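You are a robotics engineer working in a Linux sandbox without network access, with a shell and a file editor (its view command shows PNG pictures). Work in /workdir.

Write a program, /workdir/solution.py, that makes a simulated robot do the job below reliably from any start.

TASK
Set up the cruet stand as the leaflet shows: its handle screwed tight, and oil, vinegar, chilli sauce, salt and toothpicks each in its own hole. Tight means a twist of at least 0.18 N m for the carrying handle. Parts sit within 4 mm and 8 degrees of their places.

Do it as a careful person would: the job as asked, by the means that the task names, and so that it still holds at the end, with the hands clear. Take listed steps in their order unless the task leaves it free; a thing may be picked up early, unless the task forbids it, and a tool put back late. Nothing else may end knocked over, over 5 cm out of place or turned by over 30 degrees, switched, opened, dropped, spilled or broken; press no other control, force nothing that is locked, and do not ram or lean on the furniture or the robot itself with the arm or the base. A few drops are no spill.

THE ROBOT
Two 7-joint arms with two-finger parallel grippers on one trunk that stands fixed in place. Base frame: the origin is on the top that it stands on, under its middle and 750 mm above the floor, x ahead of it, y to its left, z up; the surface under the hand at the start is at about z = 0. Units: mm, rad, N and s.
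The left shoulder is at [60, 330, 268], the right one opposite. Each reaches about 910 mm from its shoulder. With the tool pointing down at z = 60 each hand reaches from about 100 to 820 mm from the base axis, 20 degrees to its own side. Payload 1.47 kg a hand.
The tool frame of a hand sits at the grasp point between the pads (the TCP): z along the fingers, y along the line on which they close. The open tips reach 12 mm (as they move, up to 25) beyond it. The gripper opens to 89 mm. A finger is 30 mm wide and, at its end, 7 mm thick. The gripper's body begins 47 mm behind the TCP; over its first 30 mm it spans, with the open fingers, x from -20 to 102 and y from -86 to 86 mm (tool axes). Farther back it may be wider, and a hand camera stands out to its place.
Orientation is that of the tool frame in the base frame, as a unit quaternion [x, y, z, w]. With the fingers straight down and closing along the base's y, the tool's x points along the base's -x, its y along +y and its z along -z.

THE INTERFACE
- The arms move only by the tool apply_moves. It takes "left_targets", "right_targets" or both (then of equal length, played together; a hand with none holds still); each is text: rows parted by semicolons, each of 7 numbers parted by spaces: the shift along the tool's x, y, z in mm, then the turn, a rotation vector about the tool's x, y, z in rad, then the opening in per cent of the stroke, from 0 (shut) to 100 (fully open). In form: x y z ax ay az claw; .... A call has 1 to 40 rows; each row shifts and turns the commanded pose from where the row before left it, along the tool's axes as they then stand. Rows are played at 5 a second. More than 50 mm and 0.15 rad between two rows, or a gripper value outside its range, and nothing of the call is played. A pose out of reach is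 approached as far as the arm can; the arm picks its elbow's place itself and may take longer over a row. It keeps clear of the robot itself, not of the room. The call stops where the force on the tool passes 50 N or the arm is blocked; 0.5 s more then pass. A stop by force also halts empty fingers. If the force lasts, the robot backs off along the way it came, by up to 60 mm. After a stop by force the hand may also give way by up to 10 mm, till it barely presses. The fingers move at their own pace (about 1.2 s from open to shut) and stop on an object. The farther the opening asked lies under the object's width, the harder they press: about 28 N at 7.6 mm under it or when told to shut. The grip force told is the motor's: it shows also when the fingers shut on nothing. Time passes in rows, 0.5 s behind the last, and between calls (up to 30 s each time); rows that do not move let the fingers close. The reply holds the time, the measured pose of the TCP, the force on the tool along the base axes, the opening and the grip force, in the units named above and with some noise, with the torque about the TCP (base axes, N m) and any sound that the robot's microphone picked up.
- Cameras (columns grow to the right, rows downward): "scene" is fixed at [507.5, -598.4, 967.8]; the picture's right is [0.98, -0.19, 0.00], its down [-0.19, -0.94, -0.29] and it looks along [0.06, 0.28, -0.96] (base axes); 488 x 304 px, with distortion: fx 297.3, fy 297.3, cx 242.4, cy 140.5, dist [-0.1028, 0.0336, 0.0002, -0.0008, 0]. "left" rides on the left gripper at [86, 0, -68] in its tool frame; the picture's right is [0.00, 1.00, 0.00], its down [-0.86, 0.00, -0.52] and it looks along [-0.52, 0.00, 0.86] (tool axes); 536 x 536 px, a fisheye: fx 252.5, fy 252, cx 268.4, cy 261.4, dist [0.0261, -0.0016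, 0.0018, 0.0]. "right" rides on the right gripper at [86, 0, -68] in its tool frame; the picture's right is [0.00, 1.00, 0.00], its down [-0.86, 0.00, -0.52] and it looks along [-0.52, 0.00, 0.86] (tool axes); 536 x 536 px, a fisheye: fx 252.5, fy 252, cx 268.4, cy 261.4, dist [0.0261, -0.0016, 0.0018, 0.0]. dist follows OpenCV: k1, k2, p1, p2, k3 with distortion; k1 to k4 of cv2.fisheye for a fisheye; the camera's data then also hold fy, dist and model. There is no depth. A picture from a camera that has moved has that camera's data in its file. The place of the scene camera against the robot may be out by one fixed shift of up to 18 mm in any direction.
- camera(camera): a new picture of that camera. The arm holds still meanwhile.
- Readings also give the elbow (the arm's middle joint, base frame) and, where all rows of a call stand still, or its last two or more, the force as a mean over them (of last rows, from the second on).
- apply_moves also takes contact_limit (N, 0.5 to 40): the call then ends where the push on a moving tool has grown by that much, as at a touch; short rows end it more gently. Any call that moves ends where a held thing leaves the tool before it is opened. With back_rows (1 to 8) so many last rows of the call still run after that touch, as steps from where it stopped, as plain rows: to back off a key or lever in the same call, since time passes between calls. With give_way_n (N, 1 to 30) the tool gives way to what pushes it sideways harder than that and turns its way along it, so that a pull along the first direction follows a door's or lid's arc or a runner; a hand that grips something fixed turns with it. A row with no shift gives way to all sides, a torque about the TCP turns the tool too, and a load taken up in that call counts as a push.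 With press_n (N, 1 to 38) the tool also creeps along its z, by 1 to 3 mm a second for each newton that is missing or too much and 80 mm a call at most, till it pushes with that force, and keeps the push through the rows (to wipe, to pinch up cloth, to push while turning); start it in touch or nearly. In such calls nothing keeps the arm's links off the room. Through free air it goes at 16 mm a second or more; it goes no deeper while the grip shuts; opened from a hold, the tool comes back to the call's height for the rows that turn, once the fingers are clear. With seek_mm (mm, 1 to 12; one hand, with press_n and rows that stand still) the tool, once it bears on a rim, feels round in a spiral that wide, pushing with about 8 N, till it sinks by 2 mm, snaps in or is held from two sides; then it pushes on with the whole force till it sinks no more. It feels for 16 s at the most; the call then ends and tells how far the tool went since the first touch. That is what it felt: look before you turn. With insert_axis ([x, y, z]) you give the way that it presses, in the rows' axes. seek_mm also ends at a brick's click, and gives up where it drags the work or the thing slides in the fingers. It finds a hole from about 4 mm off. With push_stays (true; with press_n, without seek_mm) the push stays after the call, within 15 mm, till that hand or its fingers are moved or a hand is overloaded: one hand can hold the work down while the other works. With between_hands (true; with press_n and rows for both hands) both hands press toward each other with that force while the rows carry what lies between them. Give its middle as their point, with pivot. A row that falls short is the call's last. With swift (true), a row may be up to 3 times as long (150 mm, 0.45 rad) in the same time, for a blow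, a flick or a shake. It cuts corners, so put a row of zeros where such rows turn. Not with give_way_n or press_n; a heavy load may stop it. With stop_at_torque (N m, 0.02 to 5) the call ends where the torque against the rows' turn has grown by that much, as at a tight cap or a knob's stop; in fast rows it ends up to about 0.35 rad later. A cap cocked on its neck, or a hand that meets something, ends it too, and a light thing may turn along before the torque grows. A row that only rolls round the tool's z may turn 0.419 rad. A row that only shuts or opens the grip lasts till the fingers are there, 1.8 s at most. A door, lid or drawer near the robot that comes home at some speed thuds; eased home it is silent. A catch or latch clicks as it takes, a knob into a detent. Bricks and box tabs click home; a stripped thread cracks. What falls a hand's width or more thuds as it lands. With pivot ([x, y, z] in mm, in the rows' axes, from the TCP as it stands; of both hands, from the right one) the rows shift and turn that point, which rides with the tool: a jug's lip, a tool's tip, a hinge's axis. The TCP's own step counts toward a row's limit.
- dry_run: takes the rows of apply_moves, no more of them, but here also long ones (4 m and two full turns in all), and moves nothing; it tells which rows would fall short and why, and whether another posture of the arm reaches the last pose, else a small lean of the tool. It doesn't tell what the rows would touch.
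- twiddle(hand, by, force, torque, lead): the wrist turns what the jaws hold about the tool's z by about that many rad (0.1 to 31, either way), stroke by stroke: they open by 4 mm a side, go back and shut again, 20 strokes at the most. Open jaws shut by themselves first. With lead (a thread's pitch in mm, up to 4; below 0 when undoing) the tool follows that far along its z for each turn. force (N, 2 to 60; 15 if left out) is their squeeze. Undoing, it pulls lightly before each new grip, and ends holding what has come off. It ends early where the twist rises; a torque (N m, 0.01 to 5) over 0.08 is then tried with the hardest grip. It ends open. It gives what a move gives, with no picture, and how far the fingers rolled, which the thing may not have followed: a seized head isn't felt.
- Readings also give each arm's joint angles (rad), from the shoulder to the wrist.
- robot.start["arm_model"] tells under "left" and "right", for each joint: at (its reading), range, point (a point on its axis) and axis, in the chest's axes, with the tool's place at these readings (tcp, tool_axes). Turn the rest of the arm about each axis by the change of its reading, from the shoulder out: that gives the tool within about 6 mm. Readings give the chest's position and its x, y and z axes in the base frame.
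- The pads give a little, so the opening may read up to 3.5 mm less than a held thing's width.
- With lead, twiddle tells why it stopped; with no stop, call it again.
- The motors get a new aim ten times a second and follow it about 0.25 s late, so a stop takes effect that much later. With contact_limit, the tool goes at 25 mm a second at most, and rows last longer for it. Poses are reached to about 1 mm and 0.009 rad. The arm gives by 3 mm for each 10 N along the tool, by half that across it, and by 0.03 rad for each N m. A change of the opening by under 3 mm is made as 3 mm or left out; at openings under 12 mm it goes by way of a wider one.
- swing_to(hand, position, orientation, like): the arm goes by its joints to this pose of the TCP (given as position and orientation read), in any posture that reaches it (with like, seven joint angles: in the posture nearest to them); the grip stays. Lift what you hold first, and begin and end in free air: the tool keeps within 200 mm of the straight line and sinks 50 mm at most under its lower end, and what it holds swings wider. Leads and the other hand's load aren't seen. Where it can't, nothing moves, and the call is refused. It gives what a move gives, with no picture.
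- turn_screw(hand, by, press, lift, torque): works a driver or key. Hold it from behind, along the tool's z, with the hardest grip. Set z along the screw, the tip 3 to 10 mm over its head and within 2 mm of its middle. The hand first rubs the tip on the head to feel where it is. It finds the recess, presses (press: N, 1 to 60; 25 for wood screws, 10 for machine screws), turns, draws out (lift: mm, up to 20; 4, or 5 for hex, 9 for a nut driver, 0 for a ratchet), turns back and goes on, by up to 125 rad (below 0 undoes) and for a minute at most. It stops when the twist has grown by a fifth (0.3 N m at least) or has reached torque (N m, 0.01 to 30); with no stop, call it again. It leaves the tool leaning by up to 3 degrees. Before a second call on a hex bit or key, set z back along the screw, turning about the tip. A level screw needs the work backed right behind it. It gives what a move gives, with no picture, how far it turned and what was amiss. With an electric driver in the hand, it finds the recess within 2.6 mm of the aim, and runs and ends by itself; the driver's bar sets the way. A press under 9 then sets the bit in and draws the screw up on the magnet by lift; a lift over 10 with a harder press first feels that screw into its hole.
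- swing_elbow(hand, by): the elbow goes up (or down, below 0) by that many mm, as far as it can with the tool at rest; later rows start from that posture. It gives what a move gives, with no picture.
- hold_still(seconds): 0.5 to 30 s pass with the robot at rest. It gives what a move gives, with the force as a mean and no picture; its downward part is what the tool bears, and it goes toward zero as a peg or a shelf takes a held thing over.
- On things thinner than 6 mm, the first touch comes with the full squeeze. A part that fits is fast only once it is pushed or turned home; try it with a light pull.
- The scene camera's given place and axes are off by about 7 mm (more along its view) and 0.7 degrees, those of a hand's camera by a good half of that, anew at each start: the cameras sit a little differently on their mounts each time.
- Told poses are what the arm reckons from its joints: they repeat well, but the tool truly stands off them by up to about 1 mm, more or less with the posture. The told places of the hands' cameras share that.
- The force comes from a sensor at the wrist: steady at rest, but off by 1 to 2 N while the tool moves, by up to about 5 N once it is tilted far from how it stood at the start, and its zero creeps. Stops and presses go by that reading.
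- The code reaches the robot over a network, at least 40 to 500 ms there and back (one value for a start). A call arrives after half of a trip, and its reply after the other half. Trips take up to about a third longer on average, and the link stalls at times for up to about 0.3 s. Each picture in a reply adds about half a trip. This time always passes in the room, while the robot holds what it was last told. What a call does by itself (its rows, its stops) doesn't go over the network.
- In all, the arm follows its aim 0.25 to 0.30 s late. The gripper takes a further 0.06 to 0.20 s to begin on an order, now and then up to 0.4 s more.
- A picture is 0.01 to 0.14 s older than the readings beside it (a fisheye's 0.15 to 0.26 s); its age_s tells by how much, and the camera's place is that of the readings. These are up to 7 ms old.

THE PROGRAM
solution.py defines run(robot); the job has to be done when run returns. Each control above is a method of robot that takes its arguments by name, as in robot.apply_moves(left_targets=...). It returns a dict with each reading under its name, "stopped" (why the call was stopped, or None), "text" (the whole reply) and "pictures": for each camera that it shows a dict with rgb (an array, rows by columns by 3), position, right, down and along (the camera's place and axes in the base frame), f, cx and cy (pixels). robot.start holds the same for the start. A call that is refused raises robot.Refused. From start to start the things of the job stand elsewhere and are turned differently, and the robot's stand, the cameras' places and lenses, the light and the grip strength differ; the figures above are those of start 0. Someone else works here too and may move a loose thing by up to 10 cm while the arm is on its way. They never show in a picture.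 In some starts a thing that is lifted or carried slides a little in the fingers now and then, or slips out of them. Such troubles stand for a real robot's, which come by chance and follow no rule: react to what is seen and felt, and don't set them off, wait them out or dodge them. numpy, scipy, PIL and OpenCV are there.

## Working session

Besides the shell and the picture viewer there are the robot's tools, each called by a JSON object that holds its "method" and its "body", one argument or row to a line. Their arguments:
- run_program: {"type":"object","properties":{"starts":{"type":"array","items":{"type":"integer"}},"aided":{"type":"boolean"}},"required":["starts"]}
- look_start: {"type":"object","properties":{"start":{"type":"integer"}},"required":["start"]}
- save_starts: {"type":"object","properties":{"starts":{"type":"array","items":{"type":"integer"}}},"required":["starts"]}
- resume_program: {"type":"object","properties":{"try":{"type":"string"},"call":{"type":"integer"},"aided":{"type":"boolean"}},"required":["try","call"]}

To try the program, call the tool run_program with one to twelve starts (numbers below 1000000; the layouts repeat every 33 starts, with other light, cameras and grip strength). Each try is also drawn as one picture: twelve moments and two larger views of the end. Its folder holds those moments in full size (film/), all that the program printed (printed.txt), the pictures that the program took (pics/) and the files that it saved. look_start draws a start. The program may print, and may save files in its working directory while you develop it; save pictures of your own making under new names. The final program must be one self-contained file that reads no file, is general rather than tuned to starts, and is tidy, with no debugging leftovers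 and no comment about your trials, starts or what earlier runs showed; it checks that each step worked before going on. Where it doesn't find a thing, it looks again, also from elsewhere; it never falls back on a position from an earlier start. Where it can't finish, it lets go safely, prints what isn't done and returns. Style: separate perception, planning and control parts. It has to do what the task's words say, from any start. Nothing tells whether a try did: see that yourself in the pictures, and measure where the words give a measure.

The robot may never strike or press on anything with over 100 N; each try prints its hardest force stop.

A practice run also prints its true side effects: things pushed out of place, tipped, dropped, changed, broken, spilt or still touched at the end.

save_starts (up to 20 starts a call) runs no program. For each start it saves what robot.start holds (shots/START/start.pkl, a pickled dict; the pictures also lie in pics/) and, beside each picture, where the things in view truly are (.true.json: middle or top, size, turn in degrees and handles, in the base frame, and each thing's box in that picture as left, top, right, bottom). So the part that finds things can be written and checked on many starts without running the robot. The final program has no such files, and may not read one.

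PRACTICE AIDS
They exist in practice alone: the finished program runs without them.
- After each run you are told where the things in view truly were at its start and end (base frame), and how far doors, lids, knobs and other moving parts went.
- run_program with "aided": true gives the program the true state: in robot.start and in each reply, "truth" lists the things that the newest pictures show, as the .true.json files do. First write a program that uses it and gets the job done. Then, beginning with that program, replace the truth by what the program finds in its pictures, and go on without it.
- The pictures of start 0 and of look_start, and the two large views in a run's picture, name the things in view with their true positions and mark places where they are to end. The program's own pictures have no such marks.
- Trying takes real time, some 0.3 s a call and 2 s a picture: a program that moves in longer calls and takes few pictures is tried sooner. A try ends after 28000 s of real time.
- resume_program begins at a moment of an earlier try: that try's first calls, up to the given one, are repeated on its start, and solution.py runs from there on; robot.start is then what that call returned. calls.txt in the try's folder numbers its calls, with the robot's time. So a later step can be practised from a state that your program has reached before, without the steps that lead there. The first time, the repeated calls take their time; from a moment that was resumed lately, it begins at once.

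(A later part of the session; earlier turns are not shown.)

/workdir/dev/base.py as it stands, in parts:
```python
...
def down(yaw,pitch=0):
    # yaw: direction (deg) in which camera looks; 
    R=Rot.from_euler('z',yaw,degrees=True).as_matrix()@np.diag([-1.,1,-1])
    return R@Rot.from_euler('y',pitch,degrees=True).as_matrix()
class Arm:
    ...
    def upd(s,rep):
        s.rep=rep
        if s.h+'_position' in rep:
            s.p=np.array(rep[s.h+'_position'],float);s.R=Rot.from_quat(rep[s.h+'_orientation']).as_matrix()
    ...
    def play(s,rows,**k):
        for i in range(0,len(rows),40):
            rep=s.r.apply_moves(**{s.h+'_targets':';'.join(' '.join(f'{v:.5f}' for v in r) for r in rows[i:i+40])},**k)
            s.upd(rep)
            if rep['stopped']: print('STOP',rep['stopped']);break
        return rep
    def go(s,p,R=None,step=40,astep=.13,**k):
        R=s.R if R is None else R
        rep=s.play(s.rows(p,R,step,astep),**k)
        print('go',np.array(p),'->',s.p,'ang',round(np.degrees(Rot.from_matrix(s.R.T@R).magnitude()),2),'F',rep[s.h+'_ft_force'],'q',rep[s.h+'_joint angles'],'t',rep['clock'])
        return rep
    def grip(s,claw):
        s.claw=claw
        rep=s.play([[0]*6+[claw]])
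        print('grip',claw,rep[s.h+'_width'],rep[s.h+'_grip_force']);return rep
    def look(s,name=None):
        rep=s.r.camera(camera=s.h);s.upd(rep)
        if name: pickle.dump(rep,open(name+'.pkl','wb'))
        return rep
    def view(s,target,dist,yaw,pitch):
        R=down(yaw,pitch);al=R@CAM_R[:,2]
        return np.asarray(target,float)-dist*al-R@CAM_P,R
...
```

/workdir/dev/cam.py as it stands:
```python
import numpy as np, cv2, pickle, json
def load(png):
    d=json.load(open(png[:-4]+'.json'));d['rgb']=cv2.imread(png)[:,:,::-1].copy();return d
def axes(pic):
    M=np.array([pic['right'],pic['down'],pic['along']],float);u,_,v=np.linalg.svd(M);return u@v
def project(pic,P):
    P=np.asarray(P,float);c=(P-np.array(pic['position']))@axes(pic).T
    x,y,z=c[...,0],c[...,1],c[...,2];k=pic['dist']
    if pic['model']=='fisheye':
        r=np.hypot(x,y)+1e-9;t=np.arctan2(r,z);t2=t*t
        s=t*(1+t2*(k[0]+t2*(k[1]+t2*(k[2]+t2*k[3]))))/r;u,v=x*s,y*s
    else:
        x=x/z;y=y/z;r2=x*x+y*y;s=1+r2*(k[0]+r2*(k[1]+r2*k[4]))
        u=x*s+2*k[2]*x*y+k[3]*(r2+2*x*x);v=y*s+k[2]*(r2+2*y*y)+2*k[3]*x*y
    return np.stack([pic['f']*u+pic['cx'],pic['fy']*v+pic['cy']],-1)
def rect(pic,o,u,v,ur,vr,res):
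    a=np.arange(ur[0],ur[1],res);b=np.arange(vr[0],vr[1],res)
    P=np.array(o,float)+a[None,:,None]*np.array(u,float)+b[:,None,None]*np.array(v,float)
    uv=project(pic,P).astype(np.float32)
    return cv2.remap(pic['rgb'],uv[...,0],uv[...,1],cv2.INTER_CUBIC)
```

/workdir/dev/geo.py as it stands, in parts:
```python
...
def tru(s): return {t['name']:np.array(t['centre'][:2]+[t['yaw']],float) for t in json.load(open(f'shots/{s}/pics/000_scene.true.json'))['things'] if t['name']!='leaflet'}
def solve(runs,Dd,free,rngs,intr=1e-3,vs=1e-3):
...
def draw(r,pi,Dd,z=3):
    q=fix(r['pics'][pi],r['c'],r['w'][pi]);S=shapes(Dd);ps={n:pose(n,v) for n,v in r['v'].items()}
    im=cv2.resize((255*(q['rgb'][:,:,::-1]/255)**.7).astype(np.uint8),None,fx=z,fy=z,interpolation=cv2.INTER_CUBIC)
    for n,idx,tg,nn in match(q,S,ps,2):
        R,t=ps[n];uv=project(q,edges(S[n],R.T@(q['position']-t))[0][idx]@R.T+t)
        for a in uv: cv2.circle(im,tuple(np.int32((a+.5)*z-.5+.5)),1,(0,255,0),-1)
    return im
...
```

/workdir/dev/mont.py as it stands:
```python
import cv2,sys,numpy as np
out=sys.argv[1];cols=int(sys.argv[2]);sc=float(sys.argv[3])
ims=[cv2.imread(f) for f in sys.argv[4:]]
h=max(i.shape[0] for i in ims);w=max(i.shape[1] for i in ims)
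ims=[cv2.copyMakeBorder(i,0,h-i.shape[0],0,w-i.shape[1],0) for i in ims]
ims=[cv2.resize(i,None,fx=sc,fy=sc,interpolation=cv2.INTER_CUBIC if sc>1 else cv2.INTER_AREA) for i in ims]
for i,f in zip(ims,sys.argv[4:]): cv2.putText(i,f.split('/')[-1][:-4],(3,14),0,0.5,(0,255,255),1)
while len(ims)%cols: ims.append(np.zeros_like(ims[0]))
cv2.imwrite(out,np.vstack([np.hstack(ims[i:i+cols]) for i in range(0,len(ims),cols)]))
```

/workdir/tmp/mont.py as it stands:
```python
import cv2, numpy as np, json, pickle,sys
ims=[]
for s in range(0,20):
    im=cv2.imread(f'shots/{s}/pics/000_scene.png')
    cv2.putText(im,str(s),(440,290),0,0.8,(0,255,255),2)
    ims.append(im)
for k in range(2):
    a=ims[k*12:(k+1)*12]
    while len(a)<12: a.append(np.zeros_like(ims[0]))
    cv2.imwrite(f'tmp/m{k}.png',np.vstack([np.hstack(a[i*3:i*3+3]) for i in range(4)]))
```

```bash
cd /workdir; cat > tmp/a.py <<'E'
import sys;sys.path.insert(0,'dev')
import geo
from geo import *
runs,D=pickle.load(open('tmp/geo.pkl','rb'))
runs[0]['v']['toothpick holder']=tru(1)['toothpick holder']+[0,2,0]
D.update(rod_r=6,stud_r=4,b_l1=62,pl_t=8,w_z=40)
geo.GAM=1.5
solve(runs,D,list(D),[4,4,4,3,3,3,3,3,2,2],vs=.7,intr=1)
print({k:round(float(v),1) for k,v in D.items()})
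for r,s in zip(runs,(1,38)):
    print({n[:9]:(v-tru(s)[n]).round(1).tolist() for n,v in r['v'].items()});print(r['w'].std(0))
a=[draw(runs[0],8,D)[450:1050,400:1200],draw(runs[0],12,D)[450:1050,400:1200],draw(runs[1],1,D)[500:1100,400:1200],draw(runs[1],6,D)[500:1100,600:1400]]
cv2.imwrite('tmp/m.png',np.vstack([np.hstack(a[:2]),np.hstack(a[2:])]))
for r in runs:
    for p in r['pics']: p.pop('_im',None)
pickle.dump((runs,D),open('tmp/geo2.pkl','wb'))
E
time python3 tmp/a.py | tail -7
```

```text
4 22149 med 0.396 [array([ 0.21,  0.44, 10.98,  0.38, -0.49,  0.01, -0.02,  1.11,  0.6 ]), array([ 0.14, -0.56,  1.88,  0.06, -0.53, -0.01,  0.06,  0.38,  0.29])]
3 21909 med 0.365 [array([ 0.25,  0.49, 11.02,  0.42, -0.49, -0.01,  0.02,  1.14,  0.7 ]), array([ 0.13, -0.59,  1.92,  0.05, -0.52, -0.01,  0.06,  0.35,  0.23])]
3 21962 med 0.354 [array([ 0.24,  0.54, 11.1 ,  0.46, -0.51, -0.02,  0.02,  1.24,  0.81]), array([ 0.13, -0.61,  1.91,  0.05, -0.52, -0.01,  0.06,  0.33,  0.22])]
3 21975 med 0.343 [array([ 0.21,  0.57, 11.11,  0.49, -0.49, -0.03,  0.03,  1.18,  0.93]), array([ 0.14, -0.61,  1.89,  0.05, -0.52, -0.01,  0.08,  0.32,  0.23])]
3 21987 med 0.334 [array([ 0.15,  0.56, 11.06,  0.51, -0.48, -0.04,  0.07,  1.11,  0.97]), array([ 0.15, -0.61,  1.87,  0.06, -0.51, -0.01,  0.09,  0.3 ,  0.27])]
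3 22008 med 0.332 [array([ 0.07,  0.56, 10.93,  0.53, -0.48, -0.04,  0.13,  1.05,  1.06]), array([ 0.16, -0.62,  1.85,  0.06, -0.51, -0.01,  0.1 ,  0.29,  0.27])]
2 21522 med 0.311 [array([ 0.02,  0.53, 10.84,  0.55, -0.46, -0.05,  0.17,  0.94,  1.09]), array([ 0.15, -0.6 ,  1.83,  0.05, -0.5 , -0.01,  0.11,  0.24,  0.27])]Traceback (most recent call last):
  File "/workdir/tmp/a.py", line 8, in <module>
    solve(runs,D,list(D),[4,4,4,3,3,3,3,3,2,2],vs=.7,intr=1)
    ~~~~~^^^^^^^^^^^^^^^^^^^^^^^^^^^^^^^^^^^^^^^^^^^^^^^^^^^
  File "/workdir/dev/geo.py", line 124, in solve
    for j in dep[n]: J.append((f(q,edges(Sd[j][n],eye)[0][idx]@R.T+t)-e)/.05);cols.append(j)
                                   ~~~~~~~~~~~~~~~~~~~~~~^^^^^
IndexError: index 252 is out of bounds for axis 0 with size 252

real	0m59.663s
user	0m56.336s
sys	0m1.012s
```

View /workdir/tmp/m.png

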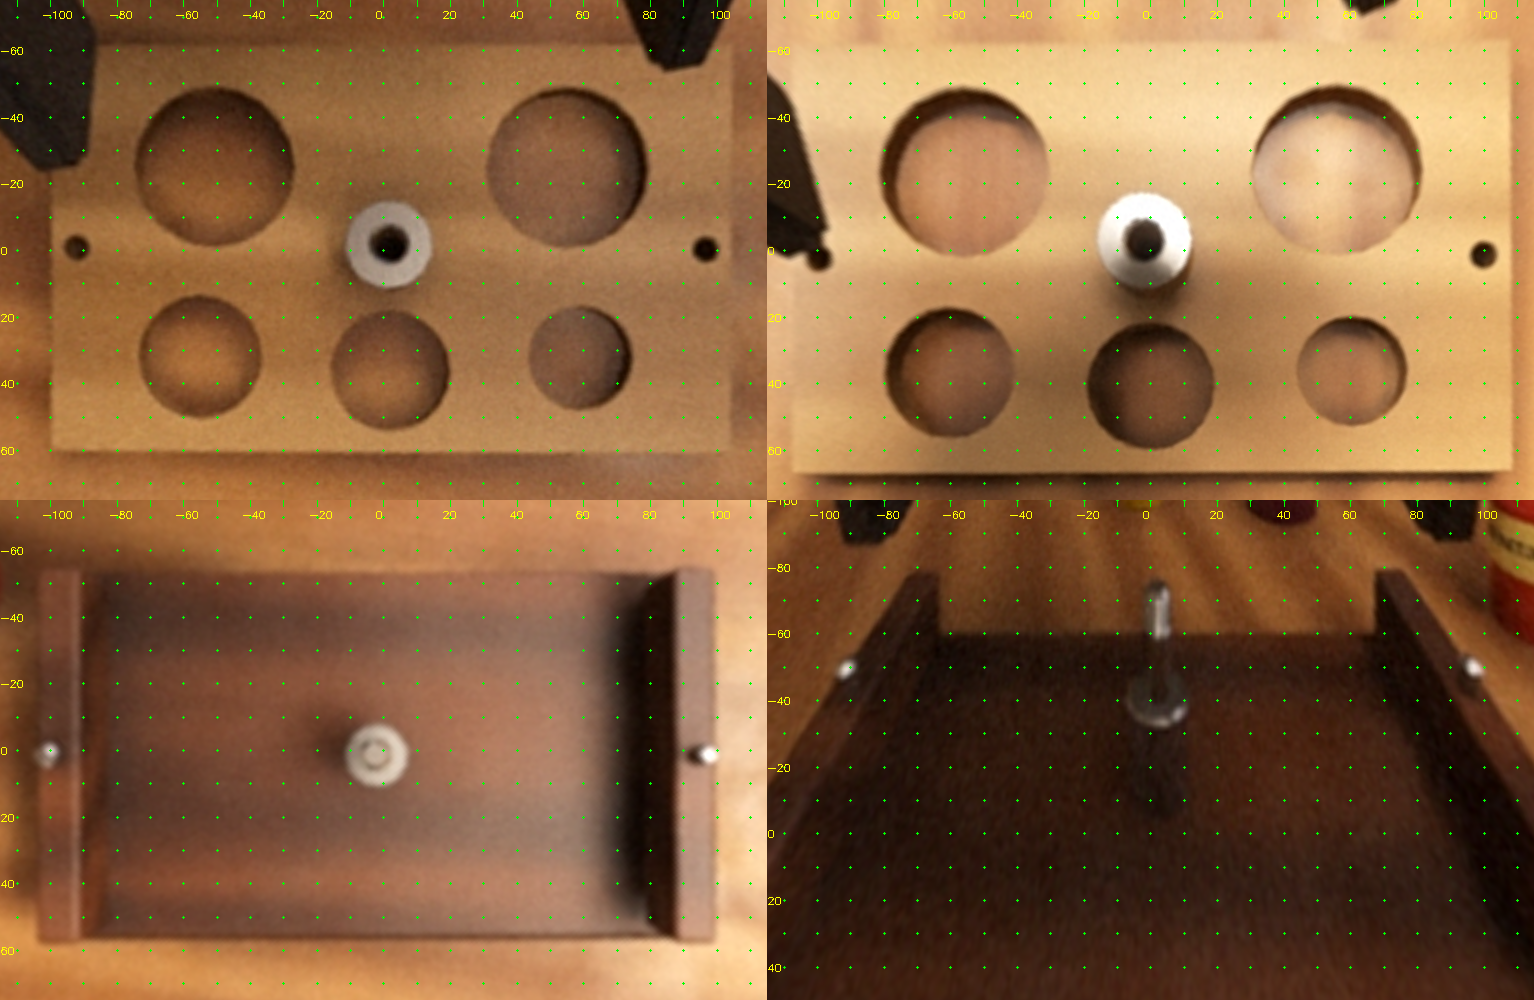

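```bash
cd /workdir; sed -i 's/solve(runs,D,list(D),\[4,4,4,3,3,3,3,3,2,2\],vs=.7,intr=1)/D.update(c_s0=56);solve(runs,D,[k for k in D if k!="c_s0"],[4,4,4,3,3,3,3,3,2,2],vs=.7)/' tmp/a.py; time python3 tmp/a.py | tail -6
```

```text
2 21409 med 0.311 [array([-0.09,  0.44, 11.12,  0.34, -0.27, -0.03,  0.  ,  0.  ,  0.  ]), array([ 0.12, -0.59,  1.98,  0.01, -0.44,  0.01,  0.  ,  0.  ,  0.  ])]
{'pl_t': 6.7, 'pl_a': 100.2, 'pl_b': 60.0, 'big_x': 52.2, 'big_y': 24.1, 'big_r': 23.7, 'sa_x': 56.3, 'sa_y': 32.1, 'sa_r': 18.2, 'ch_y': 36.1, 'ch_r': 17.7, 'to_x': 56.1, 'to_y': 32.1, 'to_r': 15.3, 'pin_x': 92.8, 'pinh_r': 3.7, 'boss_r': 11.8, 'boss_z': 18.8, 'bore_r': 5.3, 'ba_a': 99.1, 'ba_b': 59.8, 'ba_t': 11.6, 'w_in': 87.4, 'w_out': 98.9, 'w_b': 54.8, 'w_z': 39.8, 'post_r': 8.8, 'post_z': 39.7, 'stud_r': 3.3, 'stud_z': 72.5, 'pin_r': 2.0, 'pin_z': 48.1, 'bpin_x': 93.1, 'so_r': 13.8, 'so_z': 16.3, 'rod_r': 4.5, 'k0': 74.3, 'k0r': 4.5, 'k1': 81.3, 'k_r': 13.6, 'k2': 103.9, 'k3r': 6.2, 'k3': 110.1, 'b_r': 22.3, 'b_l0': 22.5, 'b_l1': 67.4, 'b_s0': 73.2, 'b_s1': 96.4, 'b_nr': 8.8, 'b_c0': 107.2, 'b_cr': 10.8, 'b_h': 122.3, 'c_r': 16.5, 'c_l0': 26.9, 'c_l1': 51.1, 'c_s0': 56.0, 'c_s1': 73.3, 'c_nr': 9.0, 'c_c0': 81.4, 'c_cr': 10.8, 'c_h': 92.3, 's_r': 17.0, 's_l0': 38.5, 's_l1': 57.2, 's_c': 64.8, 's_tr': 12.0, 's_h': 69.1, 't_r': 14.1, 't_l0': 44.2, 't_l1': 60.5, 't_c': 70.7, 't_tr': 9.1, 't_h': 74.9}
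{'cruet bas': [1.8, 0.6, -0.1], 'cruet pla': [-0.7, 1.7, 0.2], 'olive oil': [0.1, 1.3, 0.0], 'vinegar c': [0.6, 0.7, 0.0], 'chilli sa': [1.4, 2.1, 0.0], 'salt shak': [0.1, 2.1, 0.0], 'toothpick': [1.9, 3.3, 0.0], 'carrying ': [0.6, 1.2, -0.1]}
[0.79 0.44 0.45 0.02 0.05 0.03]
{'cruet bas': [-0.6, -0.7, 0.1], 'cruet pla': [-0.9, -0.7, -0.2], 'olive oil': [-0.1, -0.9, 0.0], 'vinegar c': [0.2, -1.2, 0.0], 'chilli sa': [0.3, -1.2, 0.0], 'salt shak': [0.1, -0.7, 0.0], 'toothpick': [-0.1, -0.0, 0.0], 'carrying ': [0.2, -1.5, -0.0]}
[0.45 0.3  0.34 0.03 0.02 0.02]
real	0m58.461s
user	0m56.112s
sys	0m1.060s
```

View /workdir/tmp/m.png

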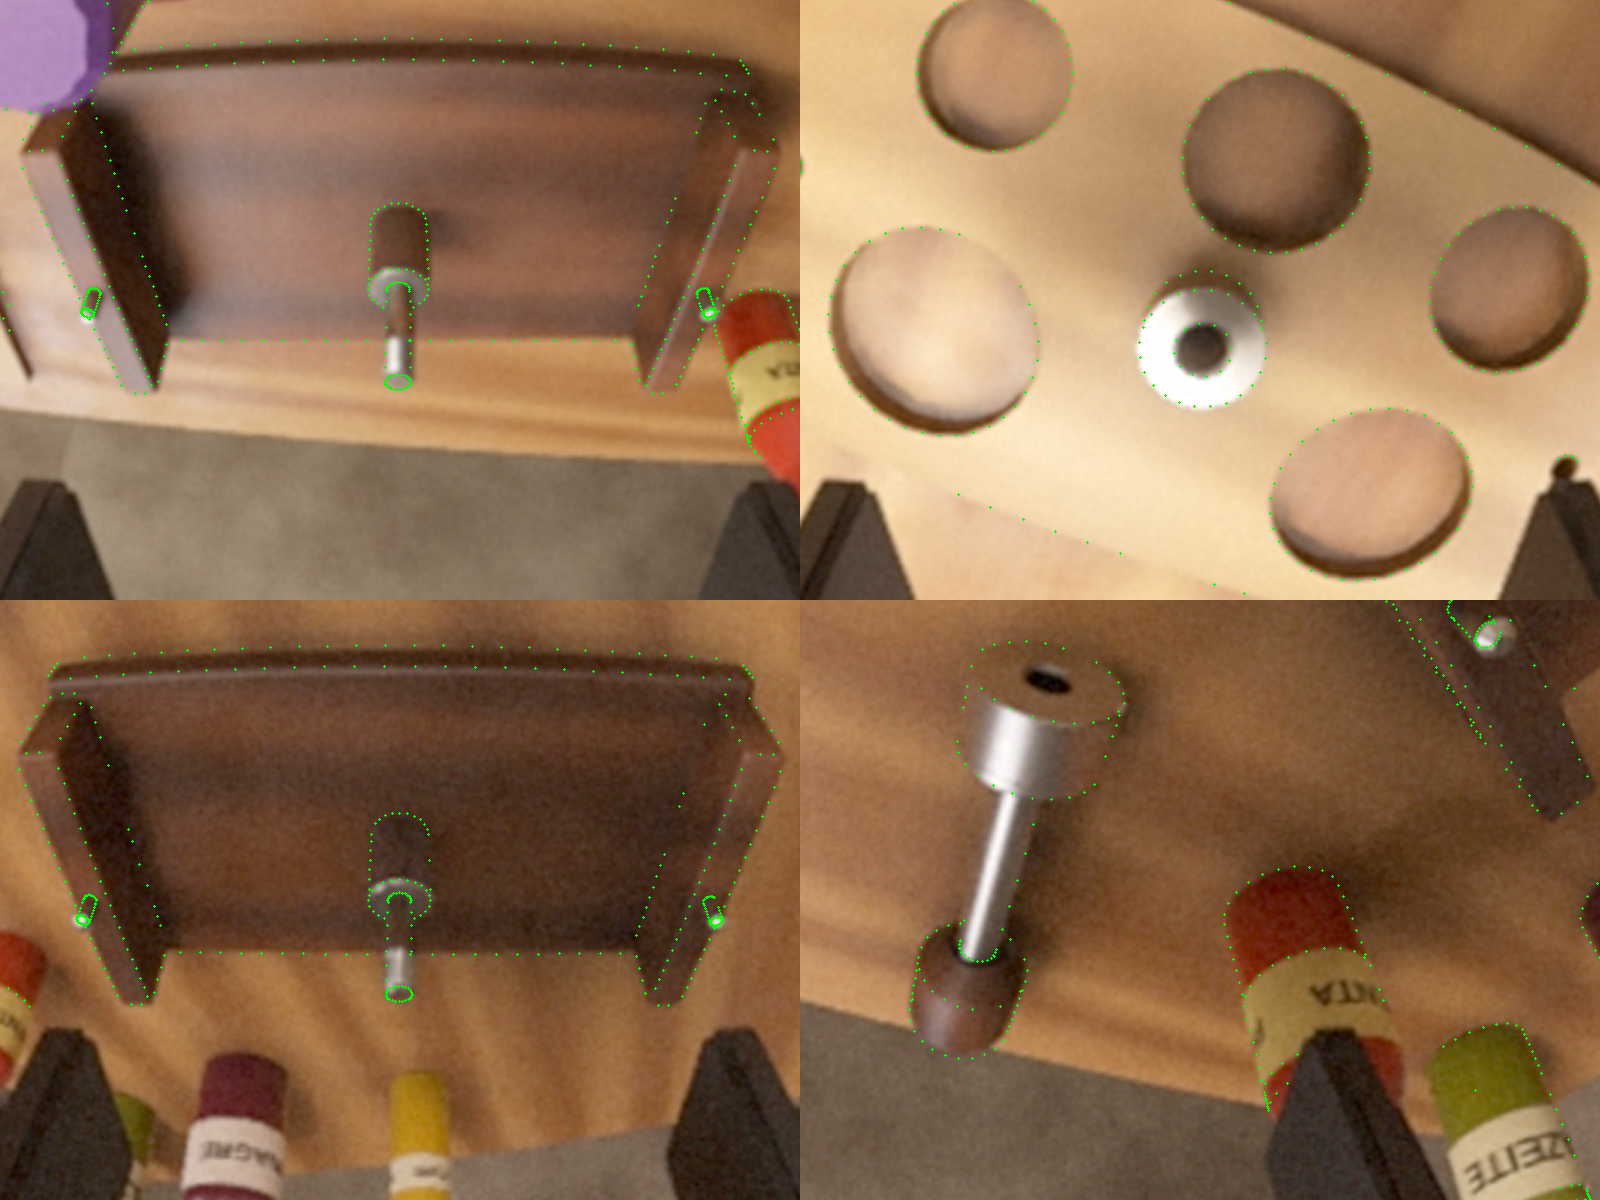

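```bash
cd /workdir; cat > dev/e4.py <<'E'
def short(rep,h='right'):
    t=rep['text'].split('\n')
    print('   ',' | '.join(l for l in t if not l.startswith(('left','chest','right_elbow','right_joint','right_orient','right joints'))))
def tr(robot,*names):
    rep=robot.camera(camera='scene')
    for t in rep['truth']:
        if any(n in t['name'] for n in names): print('   TRUE',t['name'],t['centre'],t['yaw'],t['tilt'],t['foot_top_z'])
def swing(a,p,R,like=None):
    k={} if like is None else dict(like=like)
    rep=a.r.swing_to(hand=a.h,position=[float(v) for v in p],orientation=Rot.from_matrix(R).as_quat().tolist(),**k);a.upd(rep)
    print('swing',np.array(p),a.p,rep[a.h+'_joint angles'],rep['clock'])
def run(robot):
    a=Arm(robot,'right')
    l=Arm(robot,'left'); l.go([450,19,420]); l.go([400,400,420],down(30))
    a.go([400,-330,250],down(-39))
    for i in range(3): a.play([[0]*6+[100]]); print(a.p)
    for i in range(6): a.play([[0.5,0,0,0,0,0,100]]); print(a.p,np.degrees(Rot.from_matrix(down(-39).T@a.R).as_rotvec()))
    for i in range(4): a.go([400,-330,250],down(-39))
    # plate: yaw -129 ; camera looks along -39 -> fingers close along the long axis
    a.claw=55
    a.go([266.1,-414.7,100],down(-39)); a.go([266.1,-414.7,100],down(-39)); a.look()
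    a.go([266.1,-414.7,34.5],down(-39),contact_limit=8); a.grip(0); short(a.rep)
    a.go([266.1,-414.7,60],step=10); short(robot.hold_still(seconds=1)); a.look()
    a.go([266.1,-414.7,160]); a.go([483.4,-249.7,160],down(-61+90-180))
    a.go([483.4,-249.7,118],down(-151)); a.go([483.4,-249.7,118],down(-151)); a.look()
    a.go([483.4,-249.7,70],down(-151),contact_limit=5,step=4); short(a.rep); a.look(); tr(robot,'plate','base')
    a.grip(55); a.go([483.4,-249.7,200]); a.look(); tr(robot,'plate','base')
    # handle: knob towards yaw -31
    u=np.array([np.cos(np.radians(-31)),np.sin(np.radians(-31)),0]); k=np.array([586.2,-422.5,14])+38*u
    R=down(-31-180,45)
    print(R)
    swing(a,[550,-420,250],down(-211))
    p=k-R[:,2]*12+[0,0,3]
    a.go(p-R[:,2]*80,R); a.look(); a.go(p,R,contact_limit=8); short(a.rep); a.grip(0); a.look()
    a.go(p+[0,0,150]); short(robot.hold_still(seconds=1))
E
cat dev/base.py dev/e4.py > solution.py
```

```text
(no output)
```

{"method": "run_program", "body": {
  "starts": [38],
  "aided": true
}}

```text
start 38: the program ran to its end; ended at 57 s after 44 calls; force stops 0; side effects: cr handle is still touched; picture: runs/007_start38/film.png
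truly, at the start (base frame, mm): cruet base middle [484.0, -249.0, 37.0], turned -61.0 degrees; cruet plate middle [267.0, -414.0, 10.0], turned -129.0 degrees; olive oil cruet middle [755.0, -282.0, 63.0], turned -174.0 degrees; vinegar cruet middle [672.0, -232.0, 63.0], turned 174.0 degrees; chilli sauce cruet middle [633.0, -356.0, 48.0], turned 122.0 degrees; salt shaker middle [436.0, -429.0, 35.0], turned -118.0 degrees; toothpick holder middle [637.0, -153.0, 38.0], turned 157.0 degrees; carrying handle middle [586.0, -421.0, 14.0], turned -31.0 degrees; leaflet middle [256.0, -76.0, 133.0], turned 61.0 degrees
truly, at the end (base frame, mm): cruet base middle [484.0, -249.0, 37.0], turned -61.0 degrees; cruet plate middle [484.0, -249.0, 52.0], turned 119.0 degrees; olive oil cruet middle [755.0, -282.0, 63.0], turned -174.0 degrees; vinegar cruet middle [672.0, -232.0, 63.0], turned 174.0 degrees; chilli sauce cruet middle [635.0, -356.0, 48.0], turned 123.0 degrees; salt shaker middle [436.0, -429.0, 35.0], turned -118.0 degrees; toothpick holder middle [637.0, -153.0, 38.0], turned 157.0 degrees; carrying handle middle [586.0, -421.0, 158.0], turned -120.0 degrees
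 485.  -250.5  159.9] ang 0.35 F [0.1, 0.0, -1.7] q [1.002, -0.054, -0.808, 2.292, -0.058, 0.888, -0.274] t 33.9
go [ 483.4 -249.7  118. ] -> [ 482.6 -250.3  117.4] ang 0.26 F [-0.1, 0.0, -1.1] q [0.988, 0.045, -0.805, 2.351, 0.052, 0.757, -0.36] t 35.2
go [ 483.4 -249.7  118. ] -> [ 483.3 -249.1  118.8] ang 0.26 F [-0.2, 0.0, -1.3] q [0.988, 0.045, -0.803, 2.347, 0.052, 0.763, -0.356] t 36.1
STOP stopped in row 13 (right hand): the force on the tool changed by as much as was asked; the commanded pose now lies on the row's line, as far along as the tool got
go [ 483.4 -249.7   70. ] -> [ 483.8 -249.6   76.1] ang 0.36 F [0.4, 0.1, -0.4] q [1.0, 0.188, -0.806, 2.368, 0.216, 0.66, -0.475] t 39.5
    clock: 39.5 | right_position: [483.8, -249.6, 76.1] | right_ft_force: [0.4, 0.1, -0.4] | right_torque: [-0.01, -0.02, 0.03] | right_width: 24.1 | right_grip_force: 23.1 | stopped in row 13 (right hand): the force on the tool changed by as much as was asked; the commanded pose now lies on the row's line, as far along as the tool got
   TRUE cruet base [484.0, -249.0, 37.0] -61.0 0 [0.0, 74.0]
   TRUE cruet plate [484.0, -250.0, 52.0] 119.0 0 [42.0, 62.0]
grip 55 49.3 0.1
go [ 483.4 -249.7  200. ] -> [ 482.8 -251.3  199.9] ang 0.16 F [0.1, -0.1, -0.3] q [1.019, -0.14, -0.806, 2.231, -0.124, 1.016, -0.222] t 42.8
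   TRUE cruet base [484.0, -249.0, 37.0] -61.0 0 [0.0, 74.0]
   TRUE cruet plate [484.0, -249.0, 52.0] 119.0 0 [42.0, 62.0]
[[ 0.61 -0.52  0.61]
 [-0.36 -0.86 -0.36]
 [ 0.71  0.   -0.71]]
swing [ 550 -420  250] [ 549.9 -420.9  250.6] [0.745, 0.138, -0.979, 1.881, 0.122, 1.185, 0.271] 44.6
go [ 563.01 -408.57   82.05] -> [ 562.8 -408.3   81.4] ang 0.46 F [0.5, -1.3, 0.8] q [1.129, 0.916, -1.395, 2.505, -0.857, -0.545, 1.667] t 47.5
go [ 611.5  -437.7    25.49] -> [ 611.3 -438.5   26.8] ang 0.52 F [-0.9, -0.8, 4.9] q [0.873, 1.107, -1.19, 2.299, -0.698, -0.609, 1.648] t 51.6
    clock: 51.6 | right_position: [611.3, -438.5, 26.8] | right_ft_force: [-0.9, -0.8, 4.9] | right_torque: [0.1, 0.18, 0.06] | right_width: 49.6 | right_grip_force: 0.7 | the right upper arm leant on something, up to 11 N
grip 0 27.5 24.5
go [ 611.5  -437.7   175.49] -> [ 612.7 -436.5  172.6] ang 0.3 F [0.2, -1.2, 0.2] q [0.922, 0.332, -1.232, 2.283, -1.237, -0.052, 1.635] t 55.3
    clock: 56.9 | right_position: [612.5, -436.5, 172.4] | right_ft_force: [0.0, -1.3, 0.1] | right_mean force: [0.14, -1.33, 0.08] | right_torque: [0.17, 0.05, 0.11] | right_width: 27.5 | right_grip_force: 23.9
```

```bash
cd /workdir; head -24 runs/007_start38/printed.txt | cut -c1-250; python3 dev/mont.py tmp/m.png 4 0.75 $(ls runs/007_start38/pics/*right.png | tail -7) $(ls runs/007_start38/film/* | tail -1)
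```

```text
go [450  19 420] -> [449.6  18.8 419.4] ang 0.11 F [0.2, 0.2, -0.1] q [0.288, 0.143, 0.44, 1.33, -0.063, 1.681, -2.423] t 1.2
go [400 400 420] -> [400.6 400.7 420.7] ang 0.16 F [-0.1, 0.2, -0.1] q [-0.066, -0.389, -0.099, 1.864, -0.038, 1.665, -2.78] t 4.0
go [ 400 -330  250] -> [ 400.1 -330.1  250. ] ang 0.26 F [-0.2, -0.1, -0.1] q [1.159, -0.822, -0.892, 2.368, -0.618, 1.408, -1.885] t 5.8
[ 399.9 -330.   249.9]
[ 399.9 -330.   249.9]
[ 399.9 -330.   249.9]
[ 399.9 -330.   249.9] [ 0.15  0.07 -0.1 ]
[ 399.6 -329.1  249.8] [ 0.15  0.07 -0.1 ]
[ 398.7 -329.3  249.8] [ 0.04  0.11 -0.1 ]
[ 398.8 -329.3  249.8] [ 0.15  0.07 -0.1 ]
[ 398.4 -328.5  251. ] [ 0.04  0.11 -0.1 ]
[ 397.7 -328.7  250.6] [ 0.04  0.11 -0.1 ]
go [ 400 -330  250] -> [ 399.8 -329.1  249.7] ang 0.19 F [-0.2, 0.0, -0.2] q [1.159, -0.822, -0.892, 2.37, -0.616, 1.407, -1.887] t 14.7
go [ 400 -330  250] -> [ 399.9 -330.2  249.6] ang 0.58 F [-0.2, 0.0, -0.1] q [1.15, -0.831, -0.887, 2.377, -0.621, 1.4, -1.88] t 15.6
go [ 400 -330  250] -> [ 400.1 -330.2  250.6] ang 0.26 F [0.0, -0.1, -0.2] q [1.157, -0.824, -0.89, 2.368, -0.616, 1.408, -1.89] t 16.5
go [ 400 -330  250] -> [ 400.  -330.4  249.4] ang 0.19 F [0.0, 0.0, -0.1] q [1.157, -0.824, -0.894, 2.37, -0.618, 1.407, -1.888] t 17.4
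go [ 266.1 -414.7  100. ] -> [ 266.6 -414.1  100.1] ang 0.31 F [-0.1, 0.2, -0.1] q [0.548, -1.251, -1.066, 2.957, -1.018, 1.342, -2.073] t 19.2
go [ 266.1 -414.7  100. ] -> [ 265.5 -414.3  100.1] ang 0.24 F [0.1, 0.0, -0.1] q [0.546, -1.253, -1.063, 2.958, -1.018, 1.347, -2.082] t 20.1
go [ 266.1 -414.7   34.5] -> [ 266.7 -415.3   34.3] ang 0.5 F [-0.2, 0.2, 0.0] q [0.602, -1.101, -1.388, 3.0, -1.326, 1.127, -2.012] t 23.7
grip 0 24.1 23.8
    clock: 25.4 | right_position: [266.7, -415.2, 34.5] | right_ft_force: [-0.1, 0.6, 0.7] | right_mean force: [0.16, 0.36, 0.26] | right_torque: [-0.02, 0.07, -0.02] | right_width: 24.1 | right_grip_force: 23.8
go [ 266.1 -414.7   60. ] -> [ 265.7 -415.4   60.2] ang 0.0 F [0.0, 0.0, -1.4] q [0.546, -1.161, -1.241, 3.002, -1.196, 1.204, -2.056] t 26.7
    clock: 28.3 | right_position: [265.8, -415.3, 60.1] | right_ft_force: [0.1, -0.1, -1.2] | right_mean force: [0.07, -0.02, -1.27] | right_torque: [0.02, 0.02, -0.01] | right_width: 24.1 | right_grip_force: 23.6
go [ 266.1 -414.7  160. ] -> [ 266.5 -413.7  160.1] ang 0.28 F [0.0, -0.1, -1.3] q [0.578, -1.307, -0.845, 2.859, -0.813, 1.496, -2.094] t 29.9
```

View /workdir/runs/007_start38/film.png

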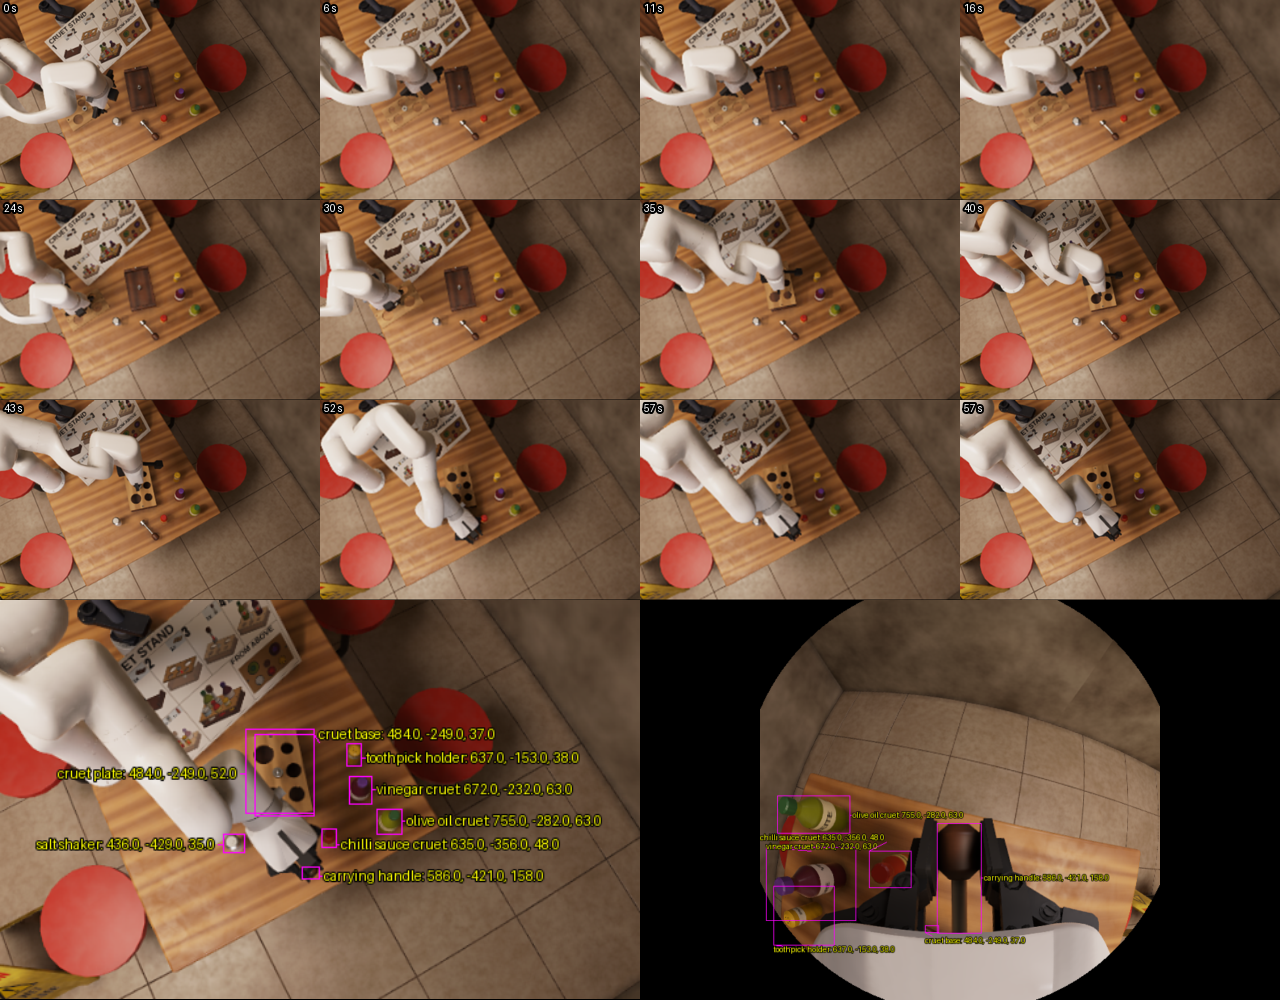

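View /workdir/tmp/m.png

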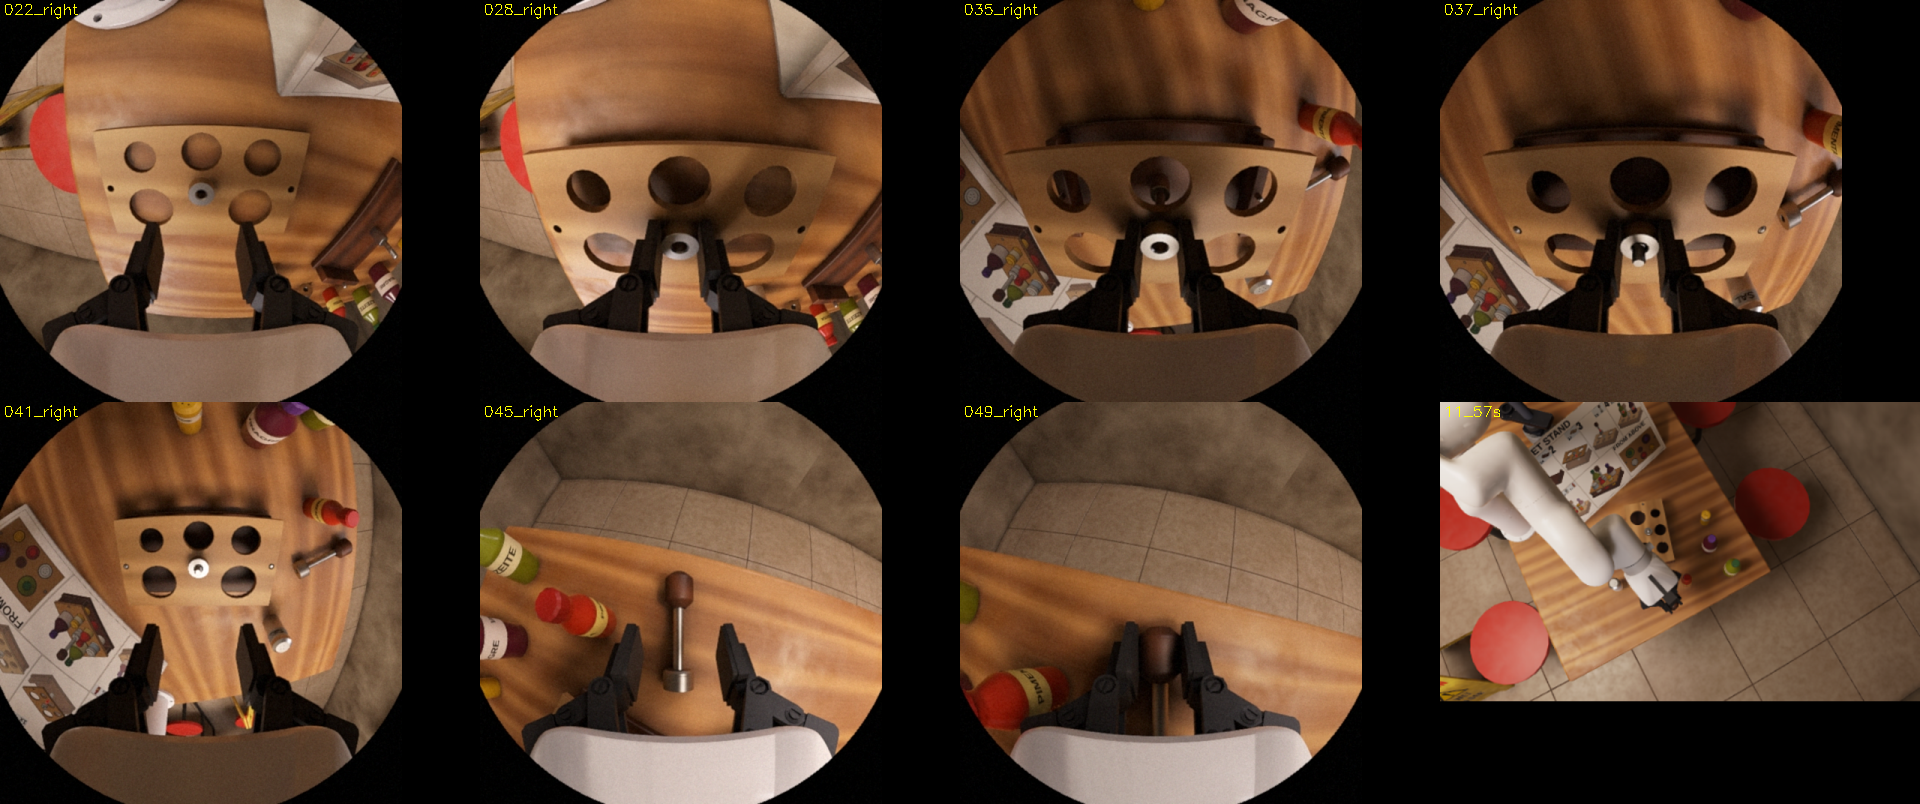

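```bash
cd /workdir; cat > dev/e5.py <<'E'
def swing(a,p,R,like=None):
    k={} if like is None else dict(like=like)
    try: rep=a.r.swing_to(hand=a.h,position=[float(v) for v in p],orientation=Rot.from_matrix(R).as_quat().tolist(),**k);a.upd(rep)
    except a.r.Refused as e: print('refused',e);return
    print('swing',np.array(p),a.p,rep[a.h+'_joint angles'],rep['clock'])
def run(robot):
    a=Arm(robot,'right')
    l=Arm(robot,'left'); l.go([450,19,420]); l.go([400,400,420],down(30))
    a.go([450,-330,300],down(-90))
    # left camera level, looking along -y
    def aim(tg,d,yaw,pt):
        p,R=l.view(tg,d,yaw,pt); swing(l,p,R)
    aim([450,-330,370],330,-90,-59)
    k=0
    def shot():
        nonlocal k
        l.play([[0]*6+[100]]*2); l.look(f'v{k:02d}');k+=1
    shot()
    a.grip(50);shot()
    a.grip(28);shot()
    a.go(a.p,down(-180));shot()
    a.grip(100);shot()
    a.go(a.p,down(0));shot()
    aim([300,-330,430],520,-100,-59);shot()
    swing(a,[550,-330,200],down(-90),[0,0,0,1.5,0,1.5,-0.8]);shot()
    swing(a,[500,-330,250],down(-90,45),[0,0,0,1.5,0,1.5,-0.8]);shot()
    swing(a,[450,-450,250],down(-90),[1.5,-.8,-1.2,2,-.8,1.4,-0.8]);shot()
    aim([300,-330,430],520,-130,-59);shot()
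    swing(a,[550,-330,200],down(-90),[0,0,0,1.5,0,1.5,-0.8]);shot()
    pickle.dump(robot.start,open('start.pkl','wb'))
E
cat dev/base.py dev/e5.py > solution.py
```

```text
(no output)
```

{"method": "run_program", "body": {
  "starts": [38]
}}

```text
start 38: the program ran to its end; ended at 59 s after 39 calls; force stops 0; side effects: none; picture: runs/008_start38/film.png
truly, at the start (base frame, mm): cruet base middle [484.0, -249.0, 37.0], turned -61.0 degrees; cruet plate middle [267.0, -414.0, 10.0], turned -129.0 degrees; olive oil cruet middle [755.0, -282.0, 63.0], turned -174.0 degrees; vinegar cruet middle [672.0, -232.0, 63.0], turned 174.0 degrees; chilli sauce cruet middle [633.0, -356.0, 48.0], turned 122.0 degrees; salt shaker middle [436.0, -429.0, 35.0], turned -118.0 degrees; toothpick holder middle [637.0, -153.0, 38.0], turned 157.0 degrees; carrying handle middle [586.0, -421.0, 14.0], turned -31.0 degrees; leaflet middle [256.0, -76.0, 133.0], turned 61.0 degrees
truly, at the end (base frame, mm): cruet base middle [484.0, -249.0, 37.0], turned -61.0 degrees; cruet plate middle [272.0, -418.0, 10.0], turned -134.0 degrees; olive oil cruet middle [755.0, -282.0, 63.0], turned -174.0 degrees; vinegar cruet middle [672.0, -232.0, 63.0], turned 174.0 degrees; chilli sauce cruet middle [633.0, -356.0, 48.0], turned 122.0 degrees; salt shaker middle [436.0, -429.0, 35.0], turned -118.0 degrees; toothpick holder middle [637.0, -153.0, 38.0], turned 157.0 degrees; carrying handle middle [586.0, -421.0, 14.0], turned -31.0 degrees; leaflet middle [294.0, -67.0, 133.0], turned 67.0 degrees
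go [450  19 420] -> [449.2  18.7 419.7] ang 0.11 F [0.2, 0.3, 0.1] q [0.288, 0.141, 0.44, 1.33, -0.063, 1.681, -2.423] t 1.3
go [400 400 420] -> [400.7 400.7 419.9] ang 0.15 F [0.1, 0.1, -0.1] q [-0.068, -0.391, -0.101, 1.869, -0.037, 1.662, -2.784] t 4.2
go [ 450 -330  300] -> [ 450.5 -329.9  300.2] ang 0.23 F [0.0, 0.0, -0.3] q [1.093, -0.522, -0.878, 2.119, -0.4, 1.391, -1.213] t 7.5
swing [ 450.   -102.58  407.94] [ 449.6 -103.   408. ] [0.414, -0.066, 0.192, 1.946, 1.133, 0.902, 1.59] 13.3
grip 50 43.9 0.0
grip 28 25.2 0.0
go [ 450.4 -330.1  300.1] -> [ 450.  -329.3  300.6] ang 0.23 F [-0.1, -0.1, -0.1] q [0.759, -0.389, -0.639, 2.135, -0.232, 1.332, 0.213] t 23.3
grip 100 88.4 0.0
go [ 450.2 -330.   300.6] -> [ 449.9 -329.9  300.1] ang 0.28 F [-0.3, 0.2, -0.2] q [-0.332, -0.318, 0.29, 2.142, 0.089, 1.304, 3.063] t 33.3
swing [372.49  81.08 467.51] [372.   81.2 467.6] [0.721, -0.492, -0.429, 2.117, 0.838, 1.367, 1.585] 36.2
swing [ 550 -330  200] [ 549.8 -329.9  200.3] [-0.623, 0.115, 0.644, 2.012, -0.079, 1.037, -1.515] 43.5
swing [ 500 -330  250] [ 499.5 -329.8  249.8] [-0.871, 0.059, 0.522, 2.04, 0.705, 1.419, -2.166] 46.5
swing [ 450 -450  250] [ 450.  -450.2  249.4] [1.367, -1.108, -1.127, 2.121, -0.944, 1.665, -1.087] 51.2
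refused it found no way there; nothing moved
swing [ 550 -330  200] [ 550.4 -330.1  200. ] [-0.651, 0.124, 0.675, 2.007, -0.091, 1.044, -1.501] 57.1
```

```bash
cd /workdir; python3 - <<'E'
import pickle,cv2,numpy as np,glob
ims=[pickle.load(open(f,'rb'))['pictures']['left']['rgb'][::-1,::-1,::-1][100:,68:468] for f in sorted(glob.glob('runs/008_start38/v*.pkl'))]
cv2.imwrite('tmp/m.png',np.vstack([np.hstack(ims[i:i+4]) for i in range(0,12,4)]))
E
```

```text
(no output)
```

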